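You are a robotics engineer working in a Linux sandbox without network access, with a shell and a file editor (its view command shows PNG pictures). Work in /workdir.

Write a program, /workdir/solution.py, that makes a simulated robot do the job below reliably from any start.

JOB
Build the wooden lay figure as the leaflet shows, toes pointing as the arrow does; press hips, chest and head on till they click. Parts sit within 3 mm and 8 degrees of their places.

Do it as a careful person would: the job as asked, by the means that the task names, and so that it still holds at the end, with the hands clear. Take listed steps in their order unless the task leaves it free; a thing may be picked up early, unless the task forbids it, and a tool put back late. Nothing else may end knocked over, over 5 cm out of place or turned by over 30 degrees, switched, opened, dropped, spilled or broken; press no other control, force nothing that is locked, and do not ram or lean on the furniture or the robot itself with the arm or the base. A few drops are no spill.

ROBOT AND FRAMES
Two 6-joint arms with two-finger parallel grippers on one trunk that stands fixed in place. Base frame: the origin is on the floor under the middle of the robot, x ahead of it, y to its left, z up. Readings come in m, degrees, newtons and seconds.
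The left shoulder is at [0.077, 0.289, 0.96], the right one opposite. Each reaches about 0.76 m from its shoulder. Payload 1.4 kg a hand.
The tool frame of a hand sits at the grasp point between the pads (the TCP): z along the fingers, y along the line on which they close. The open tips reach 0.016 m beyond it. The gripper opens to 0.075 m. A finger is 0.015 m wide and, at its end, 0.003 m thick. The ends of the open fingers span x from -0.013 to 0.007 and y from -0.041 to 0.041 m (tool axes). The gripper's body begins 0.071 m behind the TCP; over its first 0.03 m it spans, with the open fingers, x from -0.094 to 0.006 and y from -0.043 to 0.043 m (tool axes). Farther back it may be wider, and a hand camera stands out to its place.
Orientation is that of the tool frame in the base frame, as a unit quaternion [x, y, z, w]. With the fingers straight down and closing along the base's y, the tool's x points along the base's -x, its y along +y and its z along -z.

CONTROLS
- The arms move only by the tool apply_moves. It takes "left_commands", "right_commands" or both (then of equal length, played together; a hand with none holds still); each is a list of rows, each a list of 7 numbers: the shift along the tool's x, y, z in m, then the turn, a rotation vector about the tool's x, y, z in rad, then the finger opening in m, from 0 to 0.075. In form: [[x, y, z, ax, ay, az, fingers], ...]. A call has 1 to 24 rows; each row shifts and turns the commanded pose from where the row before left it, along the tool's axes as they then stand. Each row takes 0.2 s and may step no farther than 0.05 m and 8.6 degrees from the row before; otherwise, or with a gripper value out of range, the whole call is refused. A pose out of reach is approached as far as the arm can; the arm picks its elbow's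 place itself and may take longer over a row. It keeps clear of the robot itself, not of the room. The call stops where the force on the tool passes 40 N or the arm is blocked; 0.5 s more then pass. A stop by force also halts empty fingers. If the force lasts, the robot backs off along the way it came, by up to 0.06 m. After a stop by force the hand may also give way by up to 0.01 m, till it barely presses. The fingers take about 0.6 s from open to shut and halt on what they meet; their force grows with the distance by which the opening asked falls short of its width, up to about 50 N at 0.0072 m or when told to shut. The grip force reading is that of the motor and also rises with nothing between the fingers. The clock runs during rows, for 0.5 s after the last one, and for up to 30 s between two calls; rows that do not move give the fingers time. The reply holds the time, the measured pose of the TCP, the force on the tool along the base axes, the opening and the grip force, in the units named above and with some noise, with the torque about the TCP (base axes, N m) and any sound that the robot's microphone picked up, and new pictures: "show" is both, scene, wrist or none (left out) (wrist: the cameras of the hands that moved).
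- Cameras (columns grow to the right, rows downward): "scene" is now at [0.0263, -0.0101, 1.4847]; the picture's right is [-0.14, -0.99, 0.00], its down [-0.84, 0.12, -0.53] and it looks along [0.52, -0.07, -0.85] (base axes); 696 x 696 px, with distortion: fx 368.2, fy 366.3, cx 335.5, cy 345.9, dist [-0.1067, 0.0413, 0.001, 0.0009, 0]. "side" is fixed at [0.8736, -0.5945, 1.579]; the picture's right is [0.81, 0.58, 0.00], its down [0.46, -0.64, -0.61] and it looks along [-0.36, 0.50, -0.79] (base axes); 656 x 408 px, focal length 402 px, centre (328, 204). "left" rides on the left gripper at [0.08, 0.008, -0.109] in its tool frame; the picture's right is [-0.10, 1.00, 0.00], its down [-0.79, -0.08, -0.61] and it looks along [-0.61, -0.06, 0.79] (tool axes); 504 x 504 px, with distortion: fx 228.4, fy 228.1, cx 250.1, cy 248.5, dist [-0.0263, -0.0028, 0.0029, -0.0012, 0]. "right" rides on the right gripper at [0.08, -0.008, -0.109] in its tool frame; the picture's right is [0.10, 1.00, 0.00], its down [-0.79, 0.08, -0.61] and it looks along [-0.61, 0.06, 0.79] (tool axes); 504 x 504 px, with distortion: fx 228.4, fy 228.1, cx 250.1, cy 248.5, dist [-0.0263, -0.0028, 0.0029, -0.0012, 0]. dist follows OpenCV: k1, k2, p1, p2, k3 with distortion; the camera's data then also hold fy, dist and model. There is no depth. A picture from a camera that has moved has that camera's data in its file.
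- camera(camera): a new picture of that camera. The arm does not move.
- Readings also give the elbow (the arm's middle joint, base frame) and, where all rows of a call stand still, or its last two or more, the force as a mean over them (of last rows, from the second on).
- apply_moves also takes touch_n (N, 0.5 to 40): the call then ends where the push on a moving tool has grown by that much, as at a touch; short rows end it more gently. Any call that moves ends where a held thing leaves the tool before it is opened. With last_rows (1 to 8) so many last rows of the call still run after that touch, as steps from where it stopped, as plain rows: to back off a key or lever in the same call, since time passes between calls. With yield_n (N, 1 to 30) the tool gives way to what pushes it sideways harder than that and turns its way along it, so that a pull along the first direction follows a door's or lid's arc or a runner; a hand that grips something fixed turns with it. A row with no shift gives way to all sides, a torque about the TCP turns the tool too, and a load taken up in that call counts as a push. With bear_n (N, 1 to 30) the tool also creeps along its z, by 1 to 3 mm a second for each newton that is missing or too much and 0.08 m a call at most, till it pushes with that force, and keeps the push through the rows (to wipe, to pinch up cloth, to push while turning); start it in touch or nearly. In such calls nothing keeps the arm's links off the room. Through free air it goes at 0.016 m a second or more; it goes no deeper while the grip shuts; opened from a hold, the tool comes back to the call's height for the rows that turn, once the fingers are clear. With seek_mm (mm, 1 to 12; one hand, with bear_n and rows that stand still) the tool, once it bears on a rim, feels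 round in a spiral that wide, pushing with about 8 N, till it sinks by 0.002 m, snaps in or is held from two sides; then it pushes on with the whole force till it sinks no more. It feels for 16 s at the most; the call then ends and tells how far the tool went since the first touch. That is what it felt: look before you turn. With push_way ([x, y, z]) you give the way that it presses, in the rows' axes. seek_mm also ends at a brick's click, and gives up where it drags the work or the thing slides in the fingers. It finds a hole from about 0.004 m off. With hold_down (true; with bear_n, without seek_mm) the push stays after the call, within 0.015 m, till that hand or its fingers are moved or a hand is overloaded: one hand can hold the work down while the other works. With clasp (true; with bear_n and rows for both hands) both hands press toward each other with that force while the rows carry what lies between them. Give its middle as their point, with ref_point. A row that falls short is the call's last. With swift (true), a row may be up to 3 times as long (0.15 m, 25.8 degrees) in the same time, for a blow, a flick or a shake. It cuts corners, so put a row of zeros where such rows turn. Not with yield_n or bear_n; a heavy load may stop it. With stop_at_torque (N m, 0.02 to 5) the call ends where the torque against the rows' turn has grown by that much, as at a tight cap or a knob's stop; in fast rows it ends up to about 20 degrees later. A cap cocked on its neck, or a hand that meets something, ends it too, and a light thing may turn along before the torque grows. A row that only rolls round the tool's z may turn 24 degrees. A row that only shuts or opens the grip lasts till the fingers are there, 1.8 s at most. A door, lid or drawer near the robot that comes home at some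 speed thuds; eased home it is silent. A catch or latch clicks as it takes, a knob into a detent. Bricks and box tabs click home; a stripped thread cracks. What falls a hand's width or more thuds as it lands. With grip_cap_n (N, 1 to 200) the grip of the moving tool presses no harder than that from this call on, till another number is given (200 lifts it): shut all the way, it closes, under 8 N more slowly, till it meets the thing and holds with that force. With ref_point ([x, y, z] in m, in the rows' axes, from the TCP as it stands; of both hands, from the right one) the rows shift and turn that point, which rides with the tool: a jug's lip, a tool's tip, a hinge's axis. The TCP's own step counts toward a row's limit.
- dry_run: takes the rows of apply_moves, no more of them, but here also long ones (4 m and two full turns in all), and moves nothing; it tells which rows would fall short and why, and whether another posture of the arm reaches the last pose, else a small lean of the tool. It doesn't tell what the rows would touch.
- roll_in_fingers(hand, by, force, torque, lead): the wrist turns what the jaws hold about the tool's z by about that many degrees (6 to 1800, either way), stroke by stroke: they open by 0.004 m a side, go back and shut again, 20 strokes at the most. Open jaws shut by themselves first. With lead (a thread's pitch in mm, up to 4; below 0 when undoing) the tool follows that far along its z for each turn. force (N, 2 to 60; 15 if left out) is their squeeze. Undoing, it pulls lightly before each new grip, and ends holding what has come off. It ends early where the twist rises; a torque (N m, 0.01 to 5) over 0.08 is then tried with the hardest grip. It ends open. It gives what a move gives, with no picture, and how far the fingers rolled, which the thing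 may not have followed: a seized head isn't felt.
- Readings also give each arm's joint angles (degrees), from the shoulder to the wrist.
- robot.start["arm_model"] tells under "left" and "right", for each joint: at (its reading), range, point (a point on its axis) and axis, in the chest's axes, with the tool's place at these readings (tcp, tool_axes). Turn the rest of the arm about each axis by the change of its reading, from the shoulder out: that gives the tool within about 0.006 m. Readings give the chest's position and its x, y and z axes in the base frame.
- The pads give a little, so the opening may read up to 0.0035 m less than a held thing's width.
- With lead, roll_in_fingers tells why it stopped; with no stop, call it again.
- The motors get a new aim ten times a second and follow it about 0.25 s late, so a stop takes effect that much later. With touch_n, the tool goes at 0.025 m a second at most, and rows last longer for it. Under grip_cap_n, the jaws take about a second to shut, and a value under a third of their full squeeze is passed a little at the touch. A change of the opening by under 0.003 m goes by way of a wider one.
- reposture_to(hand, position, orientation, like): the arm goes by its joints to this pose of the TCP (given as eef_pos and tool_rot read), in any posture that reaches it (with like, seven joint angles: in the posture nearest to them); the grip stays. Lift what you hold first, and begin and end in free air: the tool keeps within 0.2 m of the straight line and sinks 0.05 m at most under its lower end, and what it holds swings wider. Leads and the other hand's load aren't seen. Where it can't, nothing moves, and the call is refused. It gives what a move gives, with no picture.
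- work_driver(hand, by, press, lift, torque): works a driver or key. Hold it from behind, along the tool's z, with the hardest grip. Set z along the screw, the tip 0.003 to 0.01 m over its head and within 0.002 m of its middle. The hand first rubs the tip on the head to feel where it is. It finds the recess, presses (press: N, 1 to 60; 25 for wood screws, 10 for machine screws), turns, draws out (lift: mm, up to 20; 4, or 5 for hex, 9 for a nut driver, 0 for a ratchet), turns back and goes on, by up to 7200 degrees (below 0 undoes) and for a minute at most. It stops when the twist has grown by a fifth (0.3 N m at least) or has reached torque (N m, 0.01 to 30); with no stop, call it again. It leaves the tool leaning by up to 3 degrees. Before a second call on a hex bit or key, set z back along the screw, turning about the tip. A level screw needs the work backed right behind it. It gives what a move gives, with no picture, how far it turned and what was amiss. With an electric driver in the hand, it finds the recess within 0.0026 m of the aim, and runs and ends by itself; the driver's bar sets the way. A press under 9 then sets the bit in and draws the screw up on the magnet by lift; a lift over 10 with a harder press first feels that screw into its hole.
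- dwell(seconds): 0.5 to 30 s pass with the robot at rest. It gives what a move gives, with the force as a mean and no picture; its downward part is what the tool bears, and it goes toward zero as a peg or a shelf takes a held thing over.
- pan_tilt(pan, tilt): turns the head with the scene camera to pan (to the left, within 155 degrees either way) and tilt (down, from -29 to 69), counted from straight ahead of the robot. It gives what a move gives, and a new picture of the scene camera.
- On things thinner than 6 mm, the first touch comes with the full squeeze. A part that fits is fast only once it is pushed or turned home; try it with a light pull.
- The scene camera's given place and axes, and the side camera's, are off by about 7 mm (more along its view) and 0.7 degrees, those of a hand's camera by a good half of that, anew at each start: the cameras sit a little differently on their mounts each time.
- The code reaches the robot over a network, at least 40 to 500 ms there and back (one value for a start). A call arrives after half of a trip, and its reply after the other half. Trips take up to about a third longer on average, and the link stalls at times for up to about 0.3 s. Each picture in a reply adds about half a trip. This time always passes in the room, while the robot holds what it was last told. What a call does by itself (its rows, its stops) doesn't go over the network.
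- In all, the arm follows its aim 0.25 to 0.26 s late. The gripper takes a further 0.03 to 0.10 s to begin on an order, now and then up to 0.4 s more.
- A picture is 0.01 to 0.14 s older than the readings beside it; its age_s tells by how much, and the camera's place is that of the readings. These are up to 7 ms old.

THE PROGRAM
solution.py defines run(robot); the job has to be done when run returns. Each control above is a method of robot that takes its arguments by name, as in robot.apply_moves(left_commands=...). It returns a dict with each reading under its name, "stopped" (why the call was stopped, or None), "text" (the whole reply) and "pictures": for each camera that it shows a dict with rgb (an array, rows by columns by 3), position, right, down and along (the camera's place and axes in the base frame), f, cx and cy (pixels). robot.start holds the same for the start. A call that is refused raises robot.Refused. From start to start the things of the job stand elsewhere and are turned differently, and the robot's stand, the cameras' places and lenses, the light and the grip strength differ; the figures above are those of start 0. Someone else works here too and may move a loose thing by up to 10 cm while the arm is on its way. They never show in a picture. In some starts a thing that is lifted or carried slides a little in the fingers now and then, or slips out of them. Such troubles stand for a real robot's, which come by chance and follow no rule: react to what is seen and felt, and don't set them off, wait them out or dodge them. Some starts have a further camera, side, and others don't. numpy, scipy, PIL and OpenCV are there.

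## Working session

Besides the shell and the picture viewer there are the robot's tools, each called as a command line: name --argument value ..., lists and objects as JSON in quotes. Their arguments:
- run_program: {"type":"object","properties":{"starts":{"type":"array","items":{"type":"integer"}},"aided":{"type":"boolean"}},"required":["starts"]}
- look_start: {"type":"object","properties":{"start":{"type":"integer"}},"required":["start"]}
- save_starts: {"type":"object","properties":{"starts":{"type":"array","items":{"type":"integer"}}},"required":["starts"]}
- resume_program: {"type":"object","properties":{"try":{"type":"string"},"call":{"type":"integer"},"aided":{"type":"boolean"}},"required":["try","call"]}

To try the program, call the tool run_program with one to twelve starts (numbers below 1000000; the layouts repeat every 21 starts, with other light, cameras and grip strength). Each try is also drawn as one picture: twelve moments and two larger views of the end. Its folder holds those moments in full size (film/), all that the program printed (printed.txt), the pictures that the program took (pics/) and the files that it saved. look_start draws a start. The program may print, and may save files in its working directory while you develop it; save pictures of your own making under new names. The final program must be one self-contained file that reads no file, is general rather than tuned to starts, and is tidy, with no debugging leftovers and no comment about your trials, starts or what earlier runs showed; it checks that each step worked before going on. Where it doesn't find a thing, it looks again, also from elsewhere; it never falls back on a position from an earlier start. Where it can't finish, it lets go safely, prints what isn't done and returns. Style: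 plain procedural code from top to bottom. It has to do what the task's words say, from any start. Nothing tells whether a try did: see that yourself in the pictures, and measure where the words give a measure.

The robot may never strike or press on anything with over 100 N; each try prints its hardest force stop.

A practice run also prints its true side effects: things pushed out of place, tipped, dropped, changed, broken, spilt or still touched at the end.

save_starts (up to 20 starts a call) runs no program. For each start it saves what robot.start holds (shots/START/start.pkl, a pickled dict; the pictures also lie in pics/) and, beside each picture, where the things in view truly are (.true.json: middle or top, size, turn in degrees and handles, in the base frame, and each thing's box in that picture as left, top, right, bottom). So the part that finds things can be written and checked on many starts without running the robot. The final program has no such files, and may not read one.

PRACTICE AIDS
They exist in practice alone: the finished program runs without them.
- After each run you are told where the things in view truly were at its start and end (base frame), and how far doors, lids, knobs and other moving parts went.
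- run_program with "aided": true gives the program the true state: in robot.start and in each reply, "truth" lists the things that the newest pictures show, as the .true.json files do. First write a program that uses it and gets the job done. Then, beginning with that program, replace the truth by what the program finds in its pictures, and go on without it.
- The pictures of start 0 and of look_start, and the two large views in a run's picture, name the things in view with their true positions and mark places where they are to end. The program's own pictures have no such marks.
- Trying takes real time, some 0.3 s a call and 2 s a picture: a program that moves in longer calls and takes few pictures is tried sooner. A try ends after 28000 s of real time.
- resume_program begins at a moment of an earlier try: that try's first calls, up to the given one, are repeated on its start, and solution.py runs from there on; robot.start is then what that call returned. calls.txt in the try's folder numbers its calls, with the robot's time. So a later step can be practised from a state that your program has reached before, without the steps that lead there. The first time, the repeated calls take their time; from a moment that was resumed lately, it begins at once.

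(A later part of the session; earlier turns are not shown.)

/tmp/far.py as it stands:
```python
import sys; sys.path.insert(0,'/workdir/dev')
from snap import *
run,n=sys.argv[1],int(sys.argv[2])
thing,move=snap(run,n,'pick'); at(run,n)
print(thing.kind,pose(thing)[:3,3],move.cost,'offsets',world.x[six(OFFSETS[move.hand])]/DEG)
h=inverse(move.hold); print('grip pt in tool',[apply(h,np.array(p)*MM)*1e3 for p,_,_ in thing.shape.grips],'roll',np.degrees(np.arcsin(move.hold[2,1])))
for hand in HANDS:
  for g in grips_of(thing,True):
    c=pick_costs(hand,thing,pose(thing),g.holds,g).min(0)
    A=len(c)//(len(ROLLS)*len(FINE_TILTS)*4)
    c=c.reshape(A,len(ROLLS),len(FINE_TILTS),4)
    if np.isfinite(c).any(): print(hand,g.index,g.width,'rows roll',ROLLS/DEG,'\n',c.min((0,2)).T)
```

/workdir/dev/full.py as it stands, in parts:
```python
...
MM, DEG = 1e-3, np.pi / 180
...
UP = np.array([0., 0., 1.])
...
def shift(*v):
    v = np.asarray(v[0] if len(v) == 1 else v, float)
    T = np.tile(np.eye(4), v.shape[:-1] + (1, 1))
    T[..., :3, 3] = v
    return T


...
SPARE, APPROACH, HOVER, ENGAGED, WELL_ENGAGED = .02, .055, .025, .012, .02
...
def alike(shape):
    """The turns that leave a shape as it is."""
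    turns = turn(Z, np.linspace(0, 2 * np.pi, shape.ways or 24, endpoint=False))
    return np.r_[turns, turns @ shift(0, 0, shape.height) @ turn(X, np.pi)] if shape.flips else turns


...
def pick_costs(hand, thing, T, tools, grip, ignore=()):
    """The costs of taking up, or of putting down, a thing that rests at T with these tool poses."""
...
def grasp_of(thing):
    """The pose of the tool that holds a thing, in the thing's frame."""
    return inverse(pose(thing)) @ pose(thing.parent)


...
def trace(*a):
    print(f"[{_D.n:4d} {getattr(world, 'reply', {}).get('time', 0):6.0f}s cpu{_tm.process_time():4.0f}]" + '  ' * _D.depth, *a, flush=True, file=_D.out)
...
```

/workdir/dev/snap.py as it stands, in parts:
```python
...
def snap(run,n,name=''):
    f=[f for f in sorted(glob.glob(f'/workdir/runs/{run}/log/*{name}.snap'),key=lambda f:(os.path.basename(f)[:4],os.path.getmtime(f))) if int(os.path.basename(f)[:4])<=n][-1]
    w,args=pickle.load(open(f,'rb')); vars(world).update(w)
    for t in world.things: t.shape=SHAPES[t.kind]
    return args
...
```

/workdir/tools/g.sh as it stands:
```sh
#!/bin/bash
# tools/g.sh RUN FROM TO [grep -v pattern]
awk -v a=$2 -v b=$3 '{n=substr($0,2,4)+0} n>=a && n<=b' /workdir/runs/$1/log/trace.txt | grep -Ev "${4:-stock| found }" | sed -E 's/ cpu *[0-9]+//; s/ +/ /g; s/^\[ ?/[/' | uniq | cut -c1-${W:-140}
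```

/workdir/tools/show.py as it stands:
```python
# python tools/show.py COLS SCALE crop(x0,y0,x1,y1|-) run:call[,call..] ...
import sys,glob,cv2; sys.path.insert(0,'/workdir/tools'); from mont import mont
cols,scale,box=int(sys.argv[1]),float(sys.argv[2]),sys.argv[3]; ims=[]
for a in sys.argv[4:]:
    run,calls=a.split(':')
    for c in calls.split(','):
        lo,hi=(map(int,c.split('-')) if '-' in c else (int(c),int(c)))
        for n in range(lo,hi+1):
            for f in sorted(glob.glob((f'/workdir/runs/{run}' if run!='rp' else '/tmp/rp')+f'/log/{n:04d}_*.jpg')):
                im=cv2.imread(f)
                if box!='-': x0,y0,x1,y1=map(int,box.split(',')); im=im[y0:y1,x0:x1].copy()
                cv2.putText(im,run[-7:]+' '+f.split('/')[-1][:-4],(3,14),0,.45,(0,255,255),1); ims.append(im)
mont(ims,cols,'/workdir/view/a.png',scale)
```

```bash
cd /tmp/rp; OMP_NUM_THREADS=1 timeout 250 python /tmp/far.py 034_start58 853 & cat > /tmp/aw2.py <<'E'
import sys,re; sys.path.insert(0,'/workdir/dev')
from snap import *
import full
full.trace=lambda *a:None
for f in sorted(glob.glob('/workdir/runs/03[247]*/log/trace.txt')):
    L=open(f).read().split('\n'); run=f.split('/')[-3]
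    for i,l in enumerate(L):
        if 'too awkwardly' in l and re.search(r'\]\s+put_down',L[i-1]):
            n=int(l[1:5])
            try: thing,rest=snap(run,n,'put_down')
            except Exception as e: print(run,n,e); continue
            hand=thing.parent; g=grasp_of(thing); move=thing.move
            if not hasattr(move,'approach'): move.approach=APPROACH
            print(run,n,thing.kind,[round(float(pick_costs(hand,thing,shift(UP*z*MM)@rest,alike(thing.shape)@g,move).min()),1) for z in (0,1,2,3,4,6)])
E
OMP_NUM_THREADS=1 timeout 200 python /tmp/aw2.py > /tmp/aw2.out; wait; cat /tmp/aw2.out; cd /workdir; python tools/show.py 4 1 - 034_start58:853-866 2>&1 | tail -2; W=150 tools/g.sh 034_start58 853 866 | head -14
```

```text
upper arm [ 0.77 -0.1   0.74] 7.749714397423957 offsets [ 1.62 -0.55  0.84 -2.55  1.63 -1.72]
grip pt in tool [array([15.15,  9.25, 17.52]), array([ 1.,  0., 10.])] roll -29.999999999999996
right 1 0.014 rows roll [-45. -30. -18.  -9.   0.   9.  18.  30.  45.] 
 [[ inf  inf  inf  inf  inf  inf  inf  inf  inf]
 [ inf 2.9   inf  inf  inf  inf  inf 3.88  inf]
 [ inf 2.28 3.6   inf  inf  inf  inf 2.8   inf]
 [1.96 1.54 2.09  inf 3.38  inf 3.25 1.83 1.96]]
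032_start23 662 foot [0.8, 0.7, 0.6, 0.5, 0.4, 0.3]
032_start23 738 foot [inf, inf, inf, 2.6, 2.2, 1.8]
032_start37 72 foot [1.0, 0.9, 0.8, 0.8, 0.9, 0.9]
032_start39 200 foot [1.5, 1.2, 1.0, 0.8, 0.7, 0.5]
034_start52 516 waist [1.2, 1.0, 0.9, 0.7, 0.6, 0.4]
034_start54 590 forearm [1.3, 1.1, 0.9, 0.7, 0.6, 0.4]
034_start56 476 waist [1.6, 1.3, 1.1, 0.9, 0.7, 0.5]
034_start58 146 foot [1.5, 1.2, 1.0, 0.9, 0.7, 0.5]
037_start66 54 foot [1.8, 1.5, 1.2, 1.0, 0.8, 0.6]
037_start73 531 waist [1.2, 1.0, 0.8, 0.7, 0.6, 0.4]
037_start78 484 knee [1.3, 1.1, 0.9, 0.8, 0.6, 0.4]
037_start79 186 foot [1.5, 1.3, 1.1, 0.9, 0.7, 0.5]
037_start79 506 chest [0.6, 0.6, 0.6, 0.6, 0.6, 0.6]
[853 2114s] fit l+r upper arm 57/0.91 stand 0/0.00
[853 2114s] seated upper arm [-1.04 0. ]
[853 2114s] make_room upper arm@[0.773, -0.098, 0.739] lean0
[853 2114s] pick upper arm@[0.773, -0.098, 0.739] lean0 right cost 7.7 tilt 66 REST
[857 2130s] fit r upper arm 60/1.00
[860 2136s] fit r upper arm 64/1.00
[861 2138s] miss [-0.92 -2.57 -0.17]
[862 2140s] miss [ 1.86 0.29 -0.25]
[864 2144s] SETBACK the fingers did not shut on the upper arm
[864 2144s] CAUGHT the fingers did not shut on the upper arm
[864 2144s] recover
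```

```bash
cd /workdir && cmp solution.py /tmp/solution_v11.py && echo same && wc solution.py && python -m py_compile solution.py && grep -n -i -E "truth|open\(|pickle|imwrite|np\.save|trace|debug|start [0-9]|trial|earlier run|layout|TODO" solution.py | head -30; grep -n "^import\|^from" solution.py; grep -c "print(" solution.py; grep -n "^class " solution.py
```

```text
same
  2271  15005 113822 solution.py
1943:def likeliest_open():
2191:        joint = likeliest_open()
7:import re
8:from functools import partial
9:from types import SimpleNamespace as Record
11:import cv2
12:import numpy as np
13:from scipy.sparse.csgraph import dijkstra
14:from scipy.spatial import ConvexHull
15:from scipy.spatial.transform import Rotation
3
32:class Setback(Exception):
36:class NoWay(Setback):
```

```bash
cd /workdir && ls; ls tries 2>/dev/null | tail -15; sed -n 1,60p solution.py
```

```text
__pycache__
dev
log
pics
runs
shots
solution.py
src
start0
tools
view
"""Builds the wooden lay figure on its stand.

One Kalman filter holds the errors of the arms and cameras and the pose of every part, and is fed with the
outlines of the parts in the pictures. One hand threads a part while the other hand's camera watches from the side.
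Poses are 4x4 matrices in the base frame; lengths are in metres, angles in radians, unless a name says otherwise.
"""
import re
from functools import partial
from types import SimpleNamespace as Record

import cv2
import numpy as np
from scipy.sparse.csgraph import dijkstra
from scipy.spatial import ConvexHull
from scipy.spatial.transform import Rotation

MM, DEG = 1e-3, np.pi / 180
X, Y, Z = 0, 1, 2
UP = np.array([0., 0., 1.])
HANDS = ('left', 'right')
OTHER = {'left': 'right', 'right': 'left'}
SIDE = {'left': 1, 'right': -1}
MAT_TOP, TABLE_TOP = .739, .730
MAT_SIZE = np.array([.55, .84])
SIX_SIDES = np.r_[np.eye(3), -np.eye(3)]
NOTHING = np.zeros((0, 4))
LIGHT, DARK, BARE, BLACK, GREY, SOMBRE = range(6)

world = Record()


class Setback(Exception):
    """A step did not work; the caller looks at the scene again and goes on from what it finds."""


class NoWay(Setback):
    """An arm has no way to go where it should; nothing has moved."""


# ---------------------------------------------------------------------------------------------------- geometry

def norm(v):
    return np.sqrt(np.sum(np.square(v), axis=-1))


def unit(v):
    return v / (norm(v)[..., None] + 1e-12)


def grid(*axes):
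    return np.stack(np.meshgrid(*axes, indexing='ij'), -1).reshape(-1, len(axes)).astype(float)


def shift(*v):
    v = np.asarray(v[0] if len(v) == 1 else v, float)
    T = np.tile(np.eye(4), v.shape[:-1] + (1, 1))
    T[..., :3, 3] = v
    return T
```

```bash
cd /workdir && ls runs | tail -15; d=$(ls -d runs/*038* | head -20); echo "$d"; for x in $d; do ls $x | head -30; done | head -60
```

```text
037_start78
037_start79
037_start80
038_start81
038_start82
038_start83
038_start84
038_start85
038_start86
038_start87
038_start88
038_start89
038_start90
038_start91
038_start92
runs/038_start81
runs/038_start82
runs/038_start83
runs/038_start84
runs/038_start85
runs/038_start86
runs/038_start87
runs/038_start88
runs/038_start89
runs/038_start90
runs/038_start91
runs/038_start92
calls.txt
film
film.png
pics
printed.txt
solution.py
calls.txt
film
film.png
pics
printed.txt
solution.py
calls.txt
film
film.png
pics
printed.txt
solution.py
calls.txt
film
film.png
pics
printed.txt
solution.py
calls.txt
film
film.png
pics
printed.txt
solution.py
calls.txt
film
film.png
pics
printed.txt
solution.py
calls.txt
film
film.png
pics
printed.txt
solution.py
calls.txt
film
film.png
pics
printed.txt
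solution.py
calls.txt
film
film.png
pics
printed.txt
solution.py
calls.txt
film
film.png
pics
printed.txt
solution.py
```

```bash
cd /workdir && for s in 81 82 83 84 85 86 87 88 89 90 91 92; do cmp -s runs/038_start$s/solution.py solution.py && echo -n "$s same; " ; tail -n 3 runs/038_start$s/printed.txt | tr '\n' '|' | cut -c1-300; echo; done; ls runs/038_start88/film; ls runs/038_start88/pics | tail -12
```

```text
81 same; Setback: the shin jams on its rod|Setback: the fingers did not shut on the knee|The figure is built.|

82 same; Setback: the foot jams on its rod|Setback: the fingers do not get to the waist|The figure is built.|

83 same; The figure is built.|

84 same; Setback: the hand slipped out of the fingers|Setback: the hand is held too awkwardly|The figure is built.|

85 same; Setback: the knee jams on its rod|Setback: the knee did not find its rod|The figure is built.|

86 same; Setback: stopped in row 4 (right hand): the force on the tool passed its limit at 40 N (the readings are from after the stop); the commanded pose is now the measured one|Setback: the hand is not where it should be|The figure is built.|

87 same; Setback: stopped in row 2 (right hand): the force on the tool passed its limit at 40 N (the readings are from after the stop); the commanded pose is now the measured one|Setback: the right hand has no place to look from|The figure is built.|

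88 same; Setback: the stand is not where it should be|The figure is built.|

89 same; Setback: the foot jams on its rod|Setback: the thigh jams on its rod|The figure is built.|

90 same; Setback: the hand slipped out of the fingers|Setback: the left arm has no free way|The figure is built.|

91 same; Setback: the stand is not where it should be|Setback: the foot is not where it should be|The figure is built.|

92 same; Setback: the knee jams on its rod|Setback: the fingers do not get to the knee|The figure is built.|

00_0s.png
01_43s.png
02_121s.png
03_167s.png
04_261s.png
05_408s.png
06_630s.png
07_825s.png
08_1028s.png
09_1201s.png
10_1481s.png
11_1788s.png
844_left.json
844_left.png
844_right.json
844_right.png
849_left.json
849_left.png
849_right.json
849_right.png
854_left.json
854_left.png
854_right.json
854_right.png
```

View /workdir/runs/038_start88/film.png

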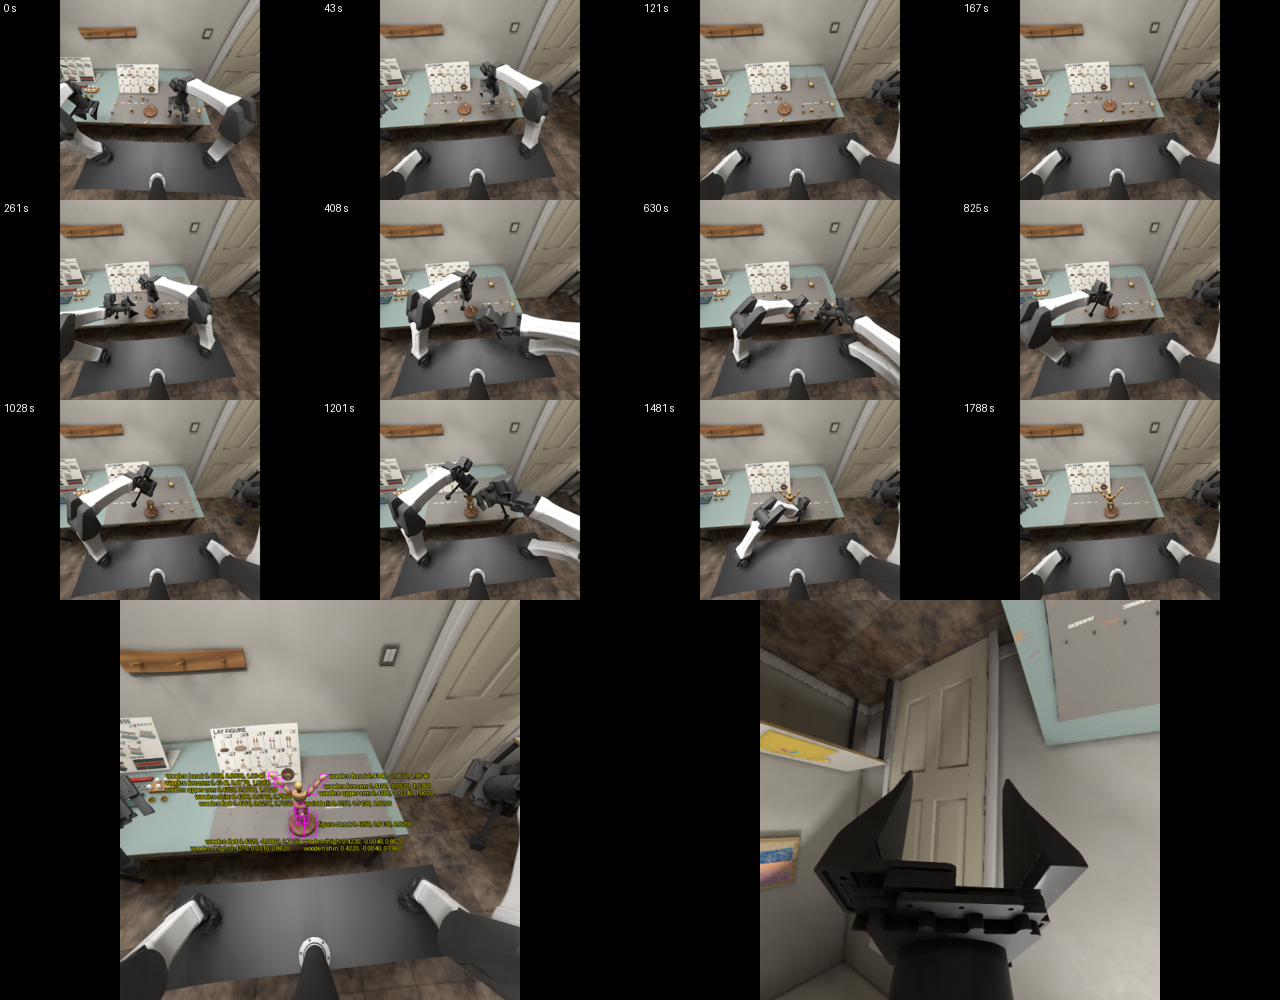

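```bash
cd /workdir && python - <<'E'
from PIL import Image
import glob,os
fs=sorted(glob.glob('runs/038_start88/pics/*.png'),key=lambda f:int(os.path.basename(f).split('_')[0]))
print([os.path.basename(f) for f in fs[-24:]])
sel=fs[-24:][::3][:8]
W=Image.new('RGB',(4*400,2*400))
for i,f in enumerate(sel):
    W.paste(Image.open(f).convert('RGB').resize((400,400)),((i%4)*400,(i//4)*400))
W.save('view/end88.png'); print(sel)
E
for s in 81 82 83 84 85 86 87 88 89 90 91 92; do echo "== $s: $(grep -c Setback runs/038_start$s/printed.txt)"; grep Setback runs/038_start$s/printed.txt | cut -c10-70 | sort | uniq -c | tr '\n' ';'; echo; done
```

```text
['796_left.png', '799_right.png', '799_left.png', '803_right.png', '805_right.png', '809_left.png', '812_left.png', '818_left.png', '821_right.png', '821_left.png', '825_left.png', '825_right.png', '831_right.png', '831_left.png', '835_left.png', '835_right.png', '841_left.png', '841_right.png', '844_left.png', '844_right.png', '849_right.png', '849_left.png', '854_left.png', '854_right.png']
['runs/038_start88/pics/796_left.png', 'runs/038_start88/pics/803_right.png', 'runs/038_start88/pics/812_left.png', 'runs/038_start88/pics/821_left.png', 'runs/038_start88/pics/831_right.png', 'runs/038_start88/pics/835_right.png', 'runs/038_start88/pics/844_left.png', 'runs/038_start88/pics/849_left.png']
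== 81: 3
      1 the fingers did not shut on the knee;      1 the foot jams on its rod;      1 the shin jams on its rod;
== 82: 3
      1 the fingers do not get to the waist;      1 the foot jams on its rod;      1 the knee is not where it should be;
== 83: 0

== 84: 3
      1 the fingers do not get to the foot;      1 the hand is held too awkwardly;      1 the hand slipped out of the fingers;
== 85: 3
      1 the fingers do not get to the knee;      1 the knee did not find its rod;      1 the knee jams on its rod;
== 86: 2
      1 stopped in row 4 (right hand): the force on the tool passed i;      1 the hand is not where it should be;
== 87: 3
      1 stopped in row 2 (right hand): the force on the tool passed i;      1 the right hand has no place to look from;      1 the stand slipped out of the fingers;
== 88: 1
      1 the stand is not where it should be;
== 89: 2
      1 the foot jams on its rod;      1 the thigh jams on its rod;
== 90: 3
      1 the fingers did not shut on the foot;      1 the hand slipped out of the fingers;      1 the left arm has no free way;
== 91: 2
      1 the foot is not where it should be;      1 the stand is not where it should be;
== 92: 9
      3 the fingers do not get to the knee;      4 the foot is held too awkwardly;      1 the knee jams on its rod;      1 the stand is not where it should be;
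```

View /workdir/view/end88.png

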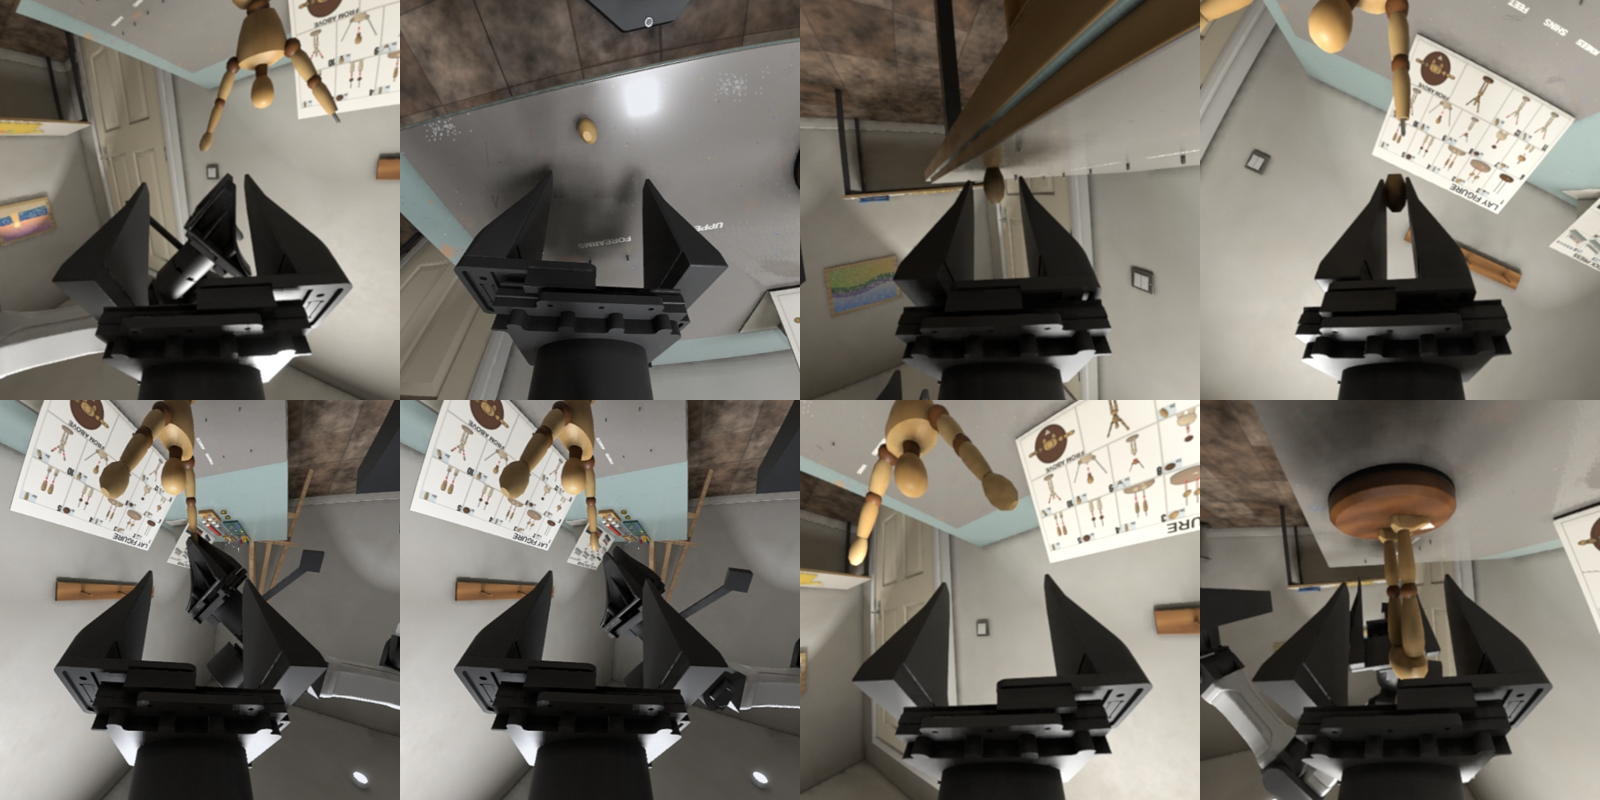

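```bash
cd /workdir && cat src/90_run.py; cat runs/038_start92/printed.txt
```

```text
# ---------------------------------------------------------------------------------------------------- the job

MOST_STALLS, MOST_INSPECTIONS = 7, 4


def stand_spot():
    """The best spot for the stand, which may be where it is now, and the parts that are in the way there."""
    parts, here = world.things[1:], pose(world.stand)[:3, 3]
    spots = np.r_[[here], grid(np.arange(.4, .58, .005), np.arange(-.12, .121, .01), [MAT_TOP])]
    gaps = np.array([room_round(spots, moved(pose(t), t.shape.spheres)) - STAND_RADIUS for t in parts])
    movable = np.array([[t.removals < 2] for t in parts])
    cost = norm(spots - STAND_PLACE) + np.where(movable, .01 * (gaps < .02), .1 * np.exp(-gaps / .02)).sum(0)
    free = on_mat(spots, -.068) & (room_round(spots, room_spheres(world.things)) > .08) & (movable | (gaps > .008)).all(0)
    k = np.r_[cost[0] - .015, np.where(free, cost, np.inf)[1:]].argmin()
    return spots[k], [t for t, gap in zip(parts, gaps[:, k]) if gap < .02 and t.removals < 2]


def place_stand():
    """Sets the stand where both arms reach it well, with one rod toward each of them. Parts in its way go first."""
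    spot, in_way = stand_spot()
    while in_way:
        move_aside(in_way[0], spot)
        spot, in_way = stand_spot()
    if norm(spot - pose(world.stand)[:3, 3]) > MM or abs(pose(world.stand)[X, X]) > .25:
        move = plan_shift(world.stand, [shift(spot) @ turn(Z, yaw * DEG) for yaw in (-90, 90)])
        if not np.isfinite(move.cost):
            raise Setback('no grip moves the stand')
        trace('stand to', move.rest[:3, 3], move.cost)
        pick(world.stand, move)
        put_down(world.stand, move.rest)


def add_part(steps):
    """Makes one move toward filling one of these seats. A wooden hand's turn shows best from above, before it is gripped.
    A ball that lies may roll between the fingers unseen, so it is looked for anew once it has been stood up."""
    thing, step, move = plan_step(steps)
    if not np.isfinite(move.cost):
        return make_room(thing)
    rolls = thing.shape.flips and not upright(pose(thing))
    if thing.kind == 'hand' and move.rest is None:
        loosen(thing, spread(0, [0, 0, 3]), apply(thing.T, thing.shape.middle))
        for view in look_closely(apply(pose(thing), thing.shape.middle)):
            confirm([view], (thing, ON_TABLE))
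    pick(thing, move)
    if move.rest is None:
        thread(thing, step)
    else:
        put_down(thing, move.rest)
        if rolls:
            thing.doubted = True
            take_stock(thorough=False)


def build():
    """Goes on with the leaflet from wherever the figure stands. At the end, and again if it has been shaken since,
    the parts that can turn the wrong way are looked at once more."""
    if not any(step.thing for step in world.steps):
        place_stand()
    for _ in range(150):
        empty = [step for step in world.steps if not step.thing]
        unsure = [step for step in world.steps if step.thing and not step.good and step.inspections < MOST_INSPECTIONS]
        joint = likeliest_open()
        if joint:
            if joint.presses > 5:
                return
            press(joint)
        elif unsure:
            unsure[0].inspections += 1
            inspect(unsure[0])
            if not unsure[0].good and unsure[0].inspections < MOST_INSPECTIONS:
                mend(unsure[0])
        elif empty:
            add_part([step for step in empty if step.kind == empty[0].kind])
        elif world.pops not in world.reviews and len(world.reviews) < 3:
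            world.reviews.append(world.pops)
            for step in world.steps:
                if step.kind == 'foot' or step.kind == 'hand' and world.pops:
                    step.good, step.inspections = False, 0
        else:
            return


def clear_away():
    """Puts down what the hands hold and takes them out of the way."""
    for hand in HANDS:
        withdraw(hand)
    go_home(*[hand for hand in HANDS if not held(hand)])
    for hand in HANDS:
        if held(hand):
            set_aside(held(hand))
            go_home(hand)


def set_up(robot):
    world.robot, world.joints, world.opening, world.random = robot, {}, {}, np.random.default_rng(0)
    world.sag, world.sounds, world.pops = {h: USUAL_SAG for h in HANDS}, [], 0
    world.surveyed, world.reviews = False, []
    start_estimate()
    note(robot.start)
    world.aim, world.sent, world.grip, world.push = {}, {}, {h: WIDEST for h in HANDS}, {h: np.zeros(3) for h in HANDS}
    world.tint = {camera: np.ones(3) for camera in MOUNTS}
    world.mount = {h: inverse(read_pose(robot.start, h)) @ camera_pose(robot.start['pictures'][h]) for h in HANDS}
    world.steps = leaflet_steps()
    for hand in HANDS:
        take_command(hand)


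def recover(thorough):
    """Frees the hands and finds out where everything is now."""
    if not world.surveyed:
        survey()
    clear_away()
    take_stock(thorough)
    for hand in HANDS:
        take_command(hand)


def work():
    """Builds the figure, and starts again from what it finds after each setback, as long as it gets on."""
    stalls = 0
    while stalls < MOST_STALLS:
        done = sum(step.thing is not None for step in world.steps)
        try:
            recover(thorough=stalls % 3 == 2)
            return build()
        except (Setback, world.robot.Refused, ValueError) as setback:
            print('Setback:', setback)
            trace('CAUGHT', setback)
            stalls = 0 if sum(step.thing is not None for step in world.steps) > done else stalls + 1


def run(robot):
    set_up(robot)
    work()
    for _ in range(3):
        try:
            clear_away()
            break
        except (Setback, robot.Refused) as setback:
            print('Setback:', setback)
    faults = [f'{s.kind}: may not sit right' if s.thing else f'{s.kind}: not on' for s in world.steps if not s.good]
    faults += ['a joint of the trunk has not clicked'] * (open_joints() > 0)
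    print('Not done: ' + '; '.join(faults) if faults else 'The figure is built.')
Setback: the stand is not where it should be
Setback: the foot is held too awkwardly
Setback: the foot is held too awkwardly
Setback: the foot is held too awkwardly
Setback: the foot is held too awkwardly
Setback: the fingers do not get to the knee
Setback: the fingers do not get to the knee
Setback: the knee jams on its rod
Setback: the fingers do not get to the knee
The figure is built.
```

```bash
cd /workdir && wc -l src/*.py && grep -n "roll" src/*.py | head -40
```

```text
   125 src/10_head.py
    87 src/20_parts.py
    90 src/30_arm.py
   169 src/40_filter.py
   285 src/50_measure.py
    38 src/55_mat.py
   194 src/57_recognise.py
   133 src/60_space.py
   188 src/65_motion.py
   232 src/70_plan.py
   199 src/75_survey.py
   399 src/80_act.py
   145 src/90_run.py
  2284 total
src/50_measure.py:124:    b = np.roll(a, -1)
src/55_mat.py:23:        along_x, along_y = (np.nan_to_num(np.clip(np.roll(green, -1, k) + np.roll(green, -2, k) - np.roll(green, 1, k)
src/55_mat.py:24:                                                  - np.roll(green, 2, k), -.25, .25)) for k in (X, Y))
src/55_mat.py:26:        score = np.roll(sides, -b, Y) - np.roll(sides, b, Y) + np.roll(ends, -a, X)
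src/70_plan.py:40:    tight: the grips for a thing that lies awkwardly, which leave less room, may be rolled, or go from end to end."""
src/70_plan.py:45:    tilts, rolls, spare, approach = (FINE_TILTS, ROLLS, .014, .03) if tight else (TILTS, [0], SPARE, APPROACH)
src/70_plan.py:48:        azimuth, roll, tilt, pad = grid(np.array(azimuths) * DEG, rolls, tilts, range(3 + tight)).T
src/70_plan.py:49:        holds = alike(shape)[:, None] @ shift(np.array(point) * MM) @ turn(Z, azimuth) @ turn(X, roll + upturn * DEG) \
src/70_plan.py:52:                            cost=.5 * pad ** 2 + 5 * abs(roll) + .1 * abs(point[Y]), makeshift=i >= len(shape.grips)))
src/90_run.py:37:    A ball that lies may roll between the fingers unseen, so it is looked for anew once it has been stood up."""
src/90_run.py:41:    rolls = thing.shape.flips and not upright(pose(thing))
src/90_run.py:51:        if rolls:
```

```bash
cd /workdir && cat src/70_plan.py
```

```text
# ---------------------------------------------------------------------------------------------------- planning grips

PADS = np.array([(0, 0, 7), (1, 0, 10), (2, 0, 12.5), (4, 0, 16.5)]) * MM
TILTS = np.r_[np.arange(-180, 180, 15), 8, 22, 38, 49, 52, 55, 57.5, 62] * DEG
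FINE_TILTS, ROLLS = np.r_[-180:180:4, 50:70:4, 51:60:2] * DEG, np.array([-45, -30, -18, -9, 0, 9, 18, 30, 45]) * DEG
SPARE, APPROACH, HOVER, ENGAGED, WELL_ENGAGED = .02, .055, .025, .012, .02
SLIDING = ('foot', 'upper arm', 'forearm', 'hand')
SNUG = np.array([0, 0, 0, 2 * MM])
GOOD_COST, REGRIP_COST, MAKESHIFT_COST, LYING_COST, ASKEW_COST, CROSSING_COST = 8, 2, 10, 20, 8, 20
STAND_PLACE, STAND_RADIUS = np.array([.42, 0, MAT_TOP]), .062


def leaflet_steps():
    """The seats in the leaflet's order, each fixed to its base. length is how far the rod or pin stands out beyond it.
    Feet and arm parts slide down by themselves: led all the way, they would jam or lever the trunk off."""
    rigid = new_thing('seat').at

    def step(kind, base, seat, length, press=False):
        return Record(kind=kind, parent=next(t for t in world.things if t.kind == base), T=seat, at=rigid, length=length,
                      press=press, slides=kind in SLIDING, thing=None, presses=0, good=False, inspections=0, failures=[])
    legs = [step(kind, 'stand', rod @ shift(0, 0, z), LEG_ROD_LENGTH - z)
            for kind, z in (('foot', 0), ('shin', .013), ('knee', .0622), ('thigh', .0762)) for rod in LEG_RODS]
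    trunk = [step('hips', 'stand', shift(0, 0, .150), .013, True), step('waist', 'hips', shift(0, 0, .030), .026),
             step('chest', 'hips', shift(0, 0, .0437), .0123, True), step('head', 'chest', shift(0, 0, .0533), .011, True)]
    arms = [step(kind, 'chest', rod @ shift(0, 0, z), ARM_ROD_LENGTH - z)
            for kind, z in (('upper arm', .009), ('forearm', .051), ('hand', .086)) for rod in ARM_RODS]
    return legs + trunk + arms


def alike(shape):
    """The turns that leave a shape as it is."""
    turns = turn(Z, np.linspace(0, 2 * np.pi, shape.ways or 24, endpoint=False))
    return np.r_[turns, turns @ shift(0, 0, shape.height) @ turn(X, np.pi)] if shape.flips else turns


def grips_of(thing, tight=False):
    """For each place to grip a thing: tool poses in its frame, by symmetry and by tilt, and their costs.
    tight: the grips for a thing that lies awkwardly, which leave less room, may be rolled, or go from end to end."""
    grips, shape = [], thing.shape
    places = [(*place, 0) for place in (*shape.grips, *shape.makeshifts)]
    if tight and shape.height < WIDEST - SPARE:
        places.append((shape.middle / MM, (0,), shape.height / MM, 90))
    tilts, rolls, spare, approach = (FINE_TILTS, ROLLS, .014, .03) if tight else (TILTS, [0], SPARE, APPROACH)
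    for i, (point, azimuths, width, upturn) in enumerate(places):
        azimuths = azimuths or (range(0, 360 // shape.ways, 15) if shape.ways else [0])
        azimuth, roll, tilt, pad = grid(np.array(azimuths) * DEG, rolls, tilts, range(3 + tight)).T
        holds = alike(shape)[:, None] @ shift(np.array(point) * MM) @ turn(Z, azimuth) @ turn(X, roll + upturn * DEG) \
            @ aimed(0, tilt) @ shift(-PADS[pad.astype(int)])
        grips.append(Record(index=i, width=width * MM, opening=width * MM + spare, approach=approach, holds=holds,
                            cost=.5 * pad ** 2 + 5 * abs(roll) + .1 * abs(point[Y]), makeshift=i >= len(shape.grips)))
    return grips


def worst_costs(hand, stations, opening, spheres):
    """The highest cost, by strain and tightness, met at a series of stations, each an array of tool poses.
    It is infinite where one is out of reach or touches something."""
    postures = np.zeros((len(stations),) + stations[0].shape[:-2] + (6,))
    strains, tightness = np.zeros((2,) + postures.shape[1:-1])
    for q, tools in zip(postures, stations):
        ok = np.isfinite(strains)
        q[ok] = solve(hand, tools[ok])
        strains[ok] = np.maximum(strains[ok], strain(hand, q[ok]))
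    for q in postures:
        ok = np.isfinite(strains + tightness)
        if ok.any():
            gap = clearance(hand, q[ok], opening, spheres)
            tightness[ok] = np.maximum(tightness[ok], np.where(gap > LEAST_GAP, 2 * np.exp((LEAST_GAP - gap) / .005), np.inf))
    return strains + tightness


def pick_costs(hand, thing, T, tools, grip, ignore=()):
    """The costs of taking up, or of putting down, a thing that rests at T with these tool poses."""
    own = NOTHING if thing.state == 'held' else moved(T, thing.shape.spheres) - [0, 0, 0, LEAST_GAP]
    spheres = np.vstack([room_spheres([thing, *ignore]), own])
    tools = T @ tools
    stations = [tools, back(tools, grip.approach), back(tools, grip.approach / 2), shift(UP * .03) @ tools]
    return worst_costs(hand, stations, grip.opening, spheres)


def crossing(hand, step):
    """A cost for working on a rod that leans away from the arm."""
    return CROSSING_COST * (pose(step)[Y, Z] * SIDE[hand] < -.2)


def thread_costs(hand, thing, step, tools, width):
    """The costs of threading a thing held with these tool poses, and how far above its seat it has to be let go.
    The arm should be able to make up for a thing that sits askew."""
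    seat, spheres, opening = pose(step), room_spheres([thing]) - SNUG, width + SPARE / 2
    engaged = 0 if step.press else max(step.length - (WELL_ENGAGED if step.slides else ENGAGED), 0)
    heights = np.linspace(step.length + HOVER, engaged, 4)
    cost = worst_costs(hand, [seat @ shift(0, 0, z) @ tools for z in heights], opening, spheres)
    drop, going = np.full(cost.shape, engaged, float), np.isfinite(cost)
    for z in np.array([100, 80, 60, 45, 35, 25, 15, 8, 2]) * MM:
        if z < engaged and not step.slides:
            going[going] = worst_costs(hand, [seat @ shift(0, 0, z) @ tools[going]], opening, spheres) < cost[going] + 2
            drop[going] = z
    ok = np.isfinite(cost)
    freed = seat @ shift(drop[ok, None] * UP) @ tools[ok]
    cost[ok] = np.maximum(cost[ok], worst_costs(hand, [freed @ shift(0, 0, -z) for z in (.02, .04)], opening, spheres))
    lean = np.arccos(np.clip(-(seat @ tools)[..., Z, Z], -1, 1))
    cost += shunned(step, hand, tools) + step.press * (lean / (25 * DEG)) ** 2
    askew = seat @ shift(heights[[0, -1], None] * UP)[:, None] @ tools[ok]
    askew = np.array([askew @ shift(PADS[0]) @ turn(Y, angle * DEG) @ shift(-PADS[0]) for angle in (-4, 4)])
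    cost[ok] += ASKEW_COST * np.isinf(strain(hand, solve(hand, askew))).any((0, 1))
    return cost + crossing(hand, step) + drop / .02 * (not step.slides), drop


def room_round(spots, spheres):
    return (norm(spots[:, None, :2] - spheres[:, :2]) - spheres[:, 3]).min(1)


def rest_poses(shape):
    """The orientations in which a thing may be let go: as it can rest, or leaning no more than it rights itself from."""
    lean = .6 * np.arctan2(shape.points[shape.points[:, Z] < MM, X].max(initial=0), shape.middle[Z])
    yaws = turn(Z, np.arange(12) * 30 * DEG)
    leaning = [laid_down(shape, yaws @ turn(Y, s * lean)) for s in ((1, -1) if shape.ways == 1 else (1,)) if lean > 15 * DEG]
    return np.concatenate([resting_poses(shape, 8)] + leaning)


def settled(shape, T):
    """The pose in which a thing that is let go at T comes to rest."""
    if upright(T) or T[Z, Z] < .8:
        return T
    edge = min(apply(T, shape.points), key=lambda point: point[Z])
    righting = np.r_[0, 0, 0, unit(np.cross(T[:3, Z], UP)) * np.arccos(T[Z, Z])]
    T = nudged(shift(edge), righting) @ shift(-edge) @ T
    return shift(UP * (MAT_TOP - T[Z, 3])) @ T


def rest_cost(rest):
    return 4 * np.sqrt(max(1 - rest[Z, Z], 0))


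def free_rests(thing, count, orientations=None):
    """Poses for a thing on the mat with room round them, spread over where the hands work best."""
    if orientations is None:
        orientations = resting_poses(thing.shape, 1) if upright(pose(thing)) else rest_poses(thing.shape)
    spots = grid(np.arange(.32, .62, .02), np.arange(-.4, .41, .02), [MAT_TOP])
    radius = norm(thing.shape.points - thing.shape.middle).max() + .008
    spheres = np.vstack([room_spheres([thing]), chain(STAND_PLACE, STAND_PLACE + [.05, 0, 0], STAND_RADIUS + .015, .02),
                         moved(pose(world.mat), chain((.09, 0, 0), (.09, .4, 0), .04, .02))])
    room = room_round(spots, spheres) - radius
    wishes = np.array([(.38, -.2), (.38, .2), (.44, -.3), (.44, .3), (.54, -.14), (.54, .14)])[:count]
    wishes += world.random.normal(size=wishes.shape) * .01
    cost = np.where(on_mat(spots, -min(radius, .04) - .025) & (room > .008), .3 * np.exp(-room / .025), np.inf)
    rests = [shift(spots[(cost + norm(spots[:, :2] - wish)).argmin()]) @ T for wish in wishes if np.isfinite(cost.min())
             for T in orientations]
    return [rest for rest in rests if sphere_gap(moved(rest, thing.shape.spheres), spheres) > .01]


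def new_move(cost, hand, grip, hold, rest=None):
    return Record(cost=cost, hand=hand, width=grip.width, opening=grip.opening, approach=grip.approach, hold=hold, rest=rest)


def cheapest(moves):
    return min(moves, key=lambda move: move.cost, default=Record(cost=np.inf))


def take_costs(hand, thing, grip):
    return pick_costs(hand, thing, pose(thing), grip.holds, grip) + shunned(thing, hand, grip.holds)


def best_move(ways, takes, puts, rest=None):
    """The cheapest of the hands and grips, given the costs of taking and of putting for each of them."""
    moves = []
    for (hand, grip), take, put in zip(ways, takes, puts):
        cost = take.min(0) + put + grip.cost
        k = cost.argmin()
        moves.append(new_move(cost[k], hand, grip, grip.holds[take[:, k].argmin(), k], rest))
    return cheapest(moves)


def plan_move(thing, put_costs):
    """How to take a thing to its goal, if need be by way of rests from which it can be gripped better.
    A thing that lies is first stood up if it can be, as only then its axis is known well."""
    ways = [(hand, grip) for grip in grips_of(thing) for hand in HANDS]
    takes, puts = [take_costs(hand, thing, grip) for hand, grip in ways], [put_costs(hand, grip) for hand, grip in ways]
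    onward = [put + LYING_COST for put in puts]
    moves = [best_move(ways, takes, puts if upright(pose(thing)) else onward)]
    if moves[0].cost > GOOD_COST and any(np.isfinite(take).any() for take in takes):
        for rest in sorted(free_rests(thing, 4), key=rest_cost):
            after = settled(thing.shape, rest)
            if not upright(after) and cheapest(moves).cost < LYING_COST:
                break
            drops = [pick_costs(hand, thing, rest, grip.holds, grip) for hand, grip in ways]
            there = drops if after is rest else [pick_costs(hand, thing, after, grip.holds, grip) for hand, grip in ways]
            further = best_move(ways, there, puts if upright(after) else onward).cost + REGRIP_COST + rest_cost(rest)
            lays = [drop.min(0) + further for drop in drops]
            moves.append(best_move(ways, takes, lays, rest))
            if upright(after):
                onward = [np.minimum(a, b) for a, b in zip(onward, lays)]
    return cheapest(moves)


def plan_shift(thing, rests, tight=False):
    """How to take a thing to any of the rests."""
    moves = []
    for hand, grip in [(hand, grip) for grip in grips_of(thing, tight) for hand in HANDS]:
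        take = take_costs(hand, thing, grip) + grip.cost
        usable = [k for k in np.argsort(take.min(0))[:150] if np.isfinite(take[:, k].min())]
        take, holds = take[:, usable], grip.holds[:, usable]
        for rest in rests if usable else ():
            cost = take.min(0) + pick_costs(hand, thing, rest, holds, grip).min(0) + rest_cost(rest)
            k = cost.argmin()
            moves.append(new_move(cost[k], hand, grip, holds[take[:, k].argmin(), k], rest))
    return cheapest(moves)


def shunned(thing, hand, tools):
    """A cost for tool poses like those that have failed on this thing or seat."""
    cost = np.zeros(tools.shape[:-2])
    for failed_hand, failed in thing.failures:
        cost += 5 * (failed_hand == hand) * np.exp(-norm((pose(thing) @ tools - failed)[..., :3, Z]) / .4)
    return cost


def plan_step(steps):
    """The best next move for the open steps of one kind; with two alike, the other is kept in mind."""
    things = [t for t in world.things if t.kind == steps[0].kind and t.state == 'loose']
    known = {}

    def put_costs(j, hand, grip):
        if (j, hand, grip.index) not in known:
            known[j, hand, grip.index] = thread_costs(hand, things[0], steps[j], grip.holds, grip.width)[0].min(0)
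        return known[j, hand, grip.index] + MAKESHIFT_COST * grip.makeshift
    moves = [[plan_move(t, partial(put_costs, j)) for j in range(len(steps))] for t in things]
    costs = np.minimum([[move.cost for move in row] for row in moves], 100)
    pairs = costs[::-1, ::-1] if costs.shape == (2, 2) else 0
    i, j = np.unravel_index((1.01 * costs + pairs).argmin(), costs.shape)
    return things[i], steps[j], moves[i][j]
```

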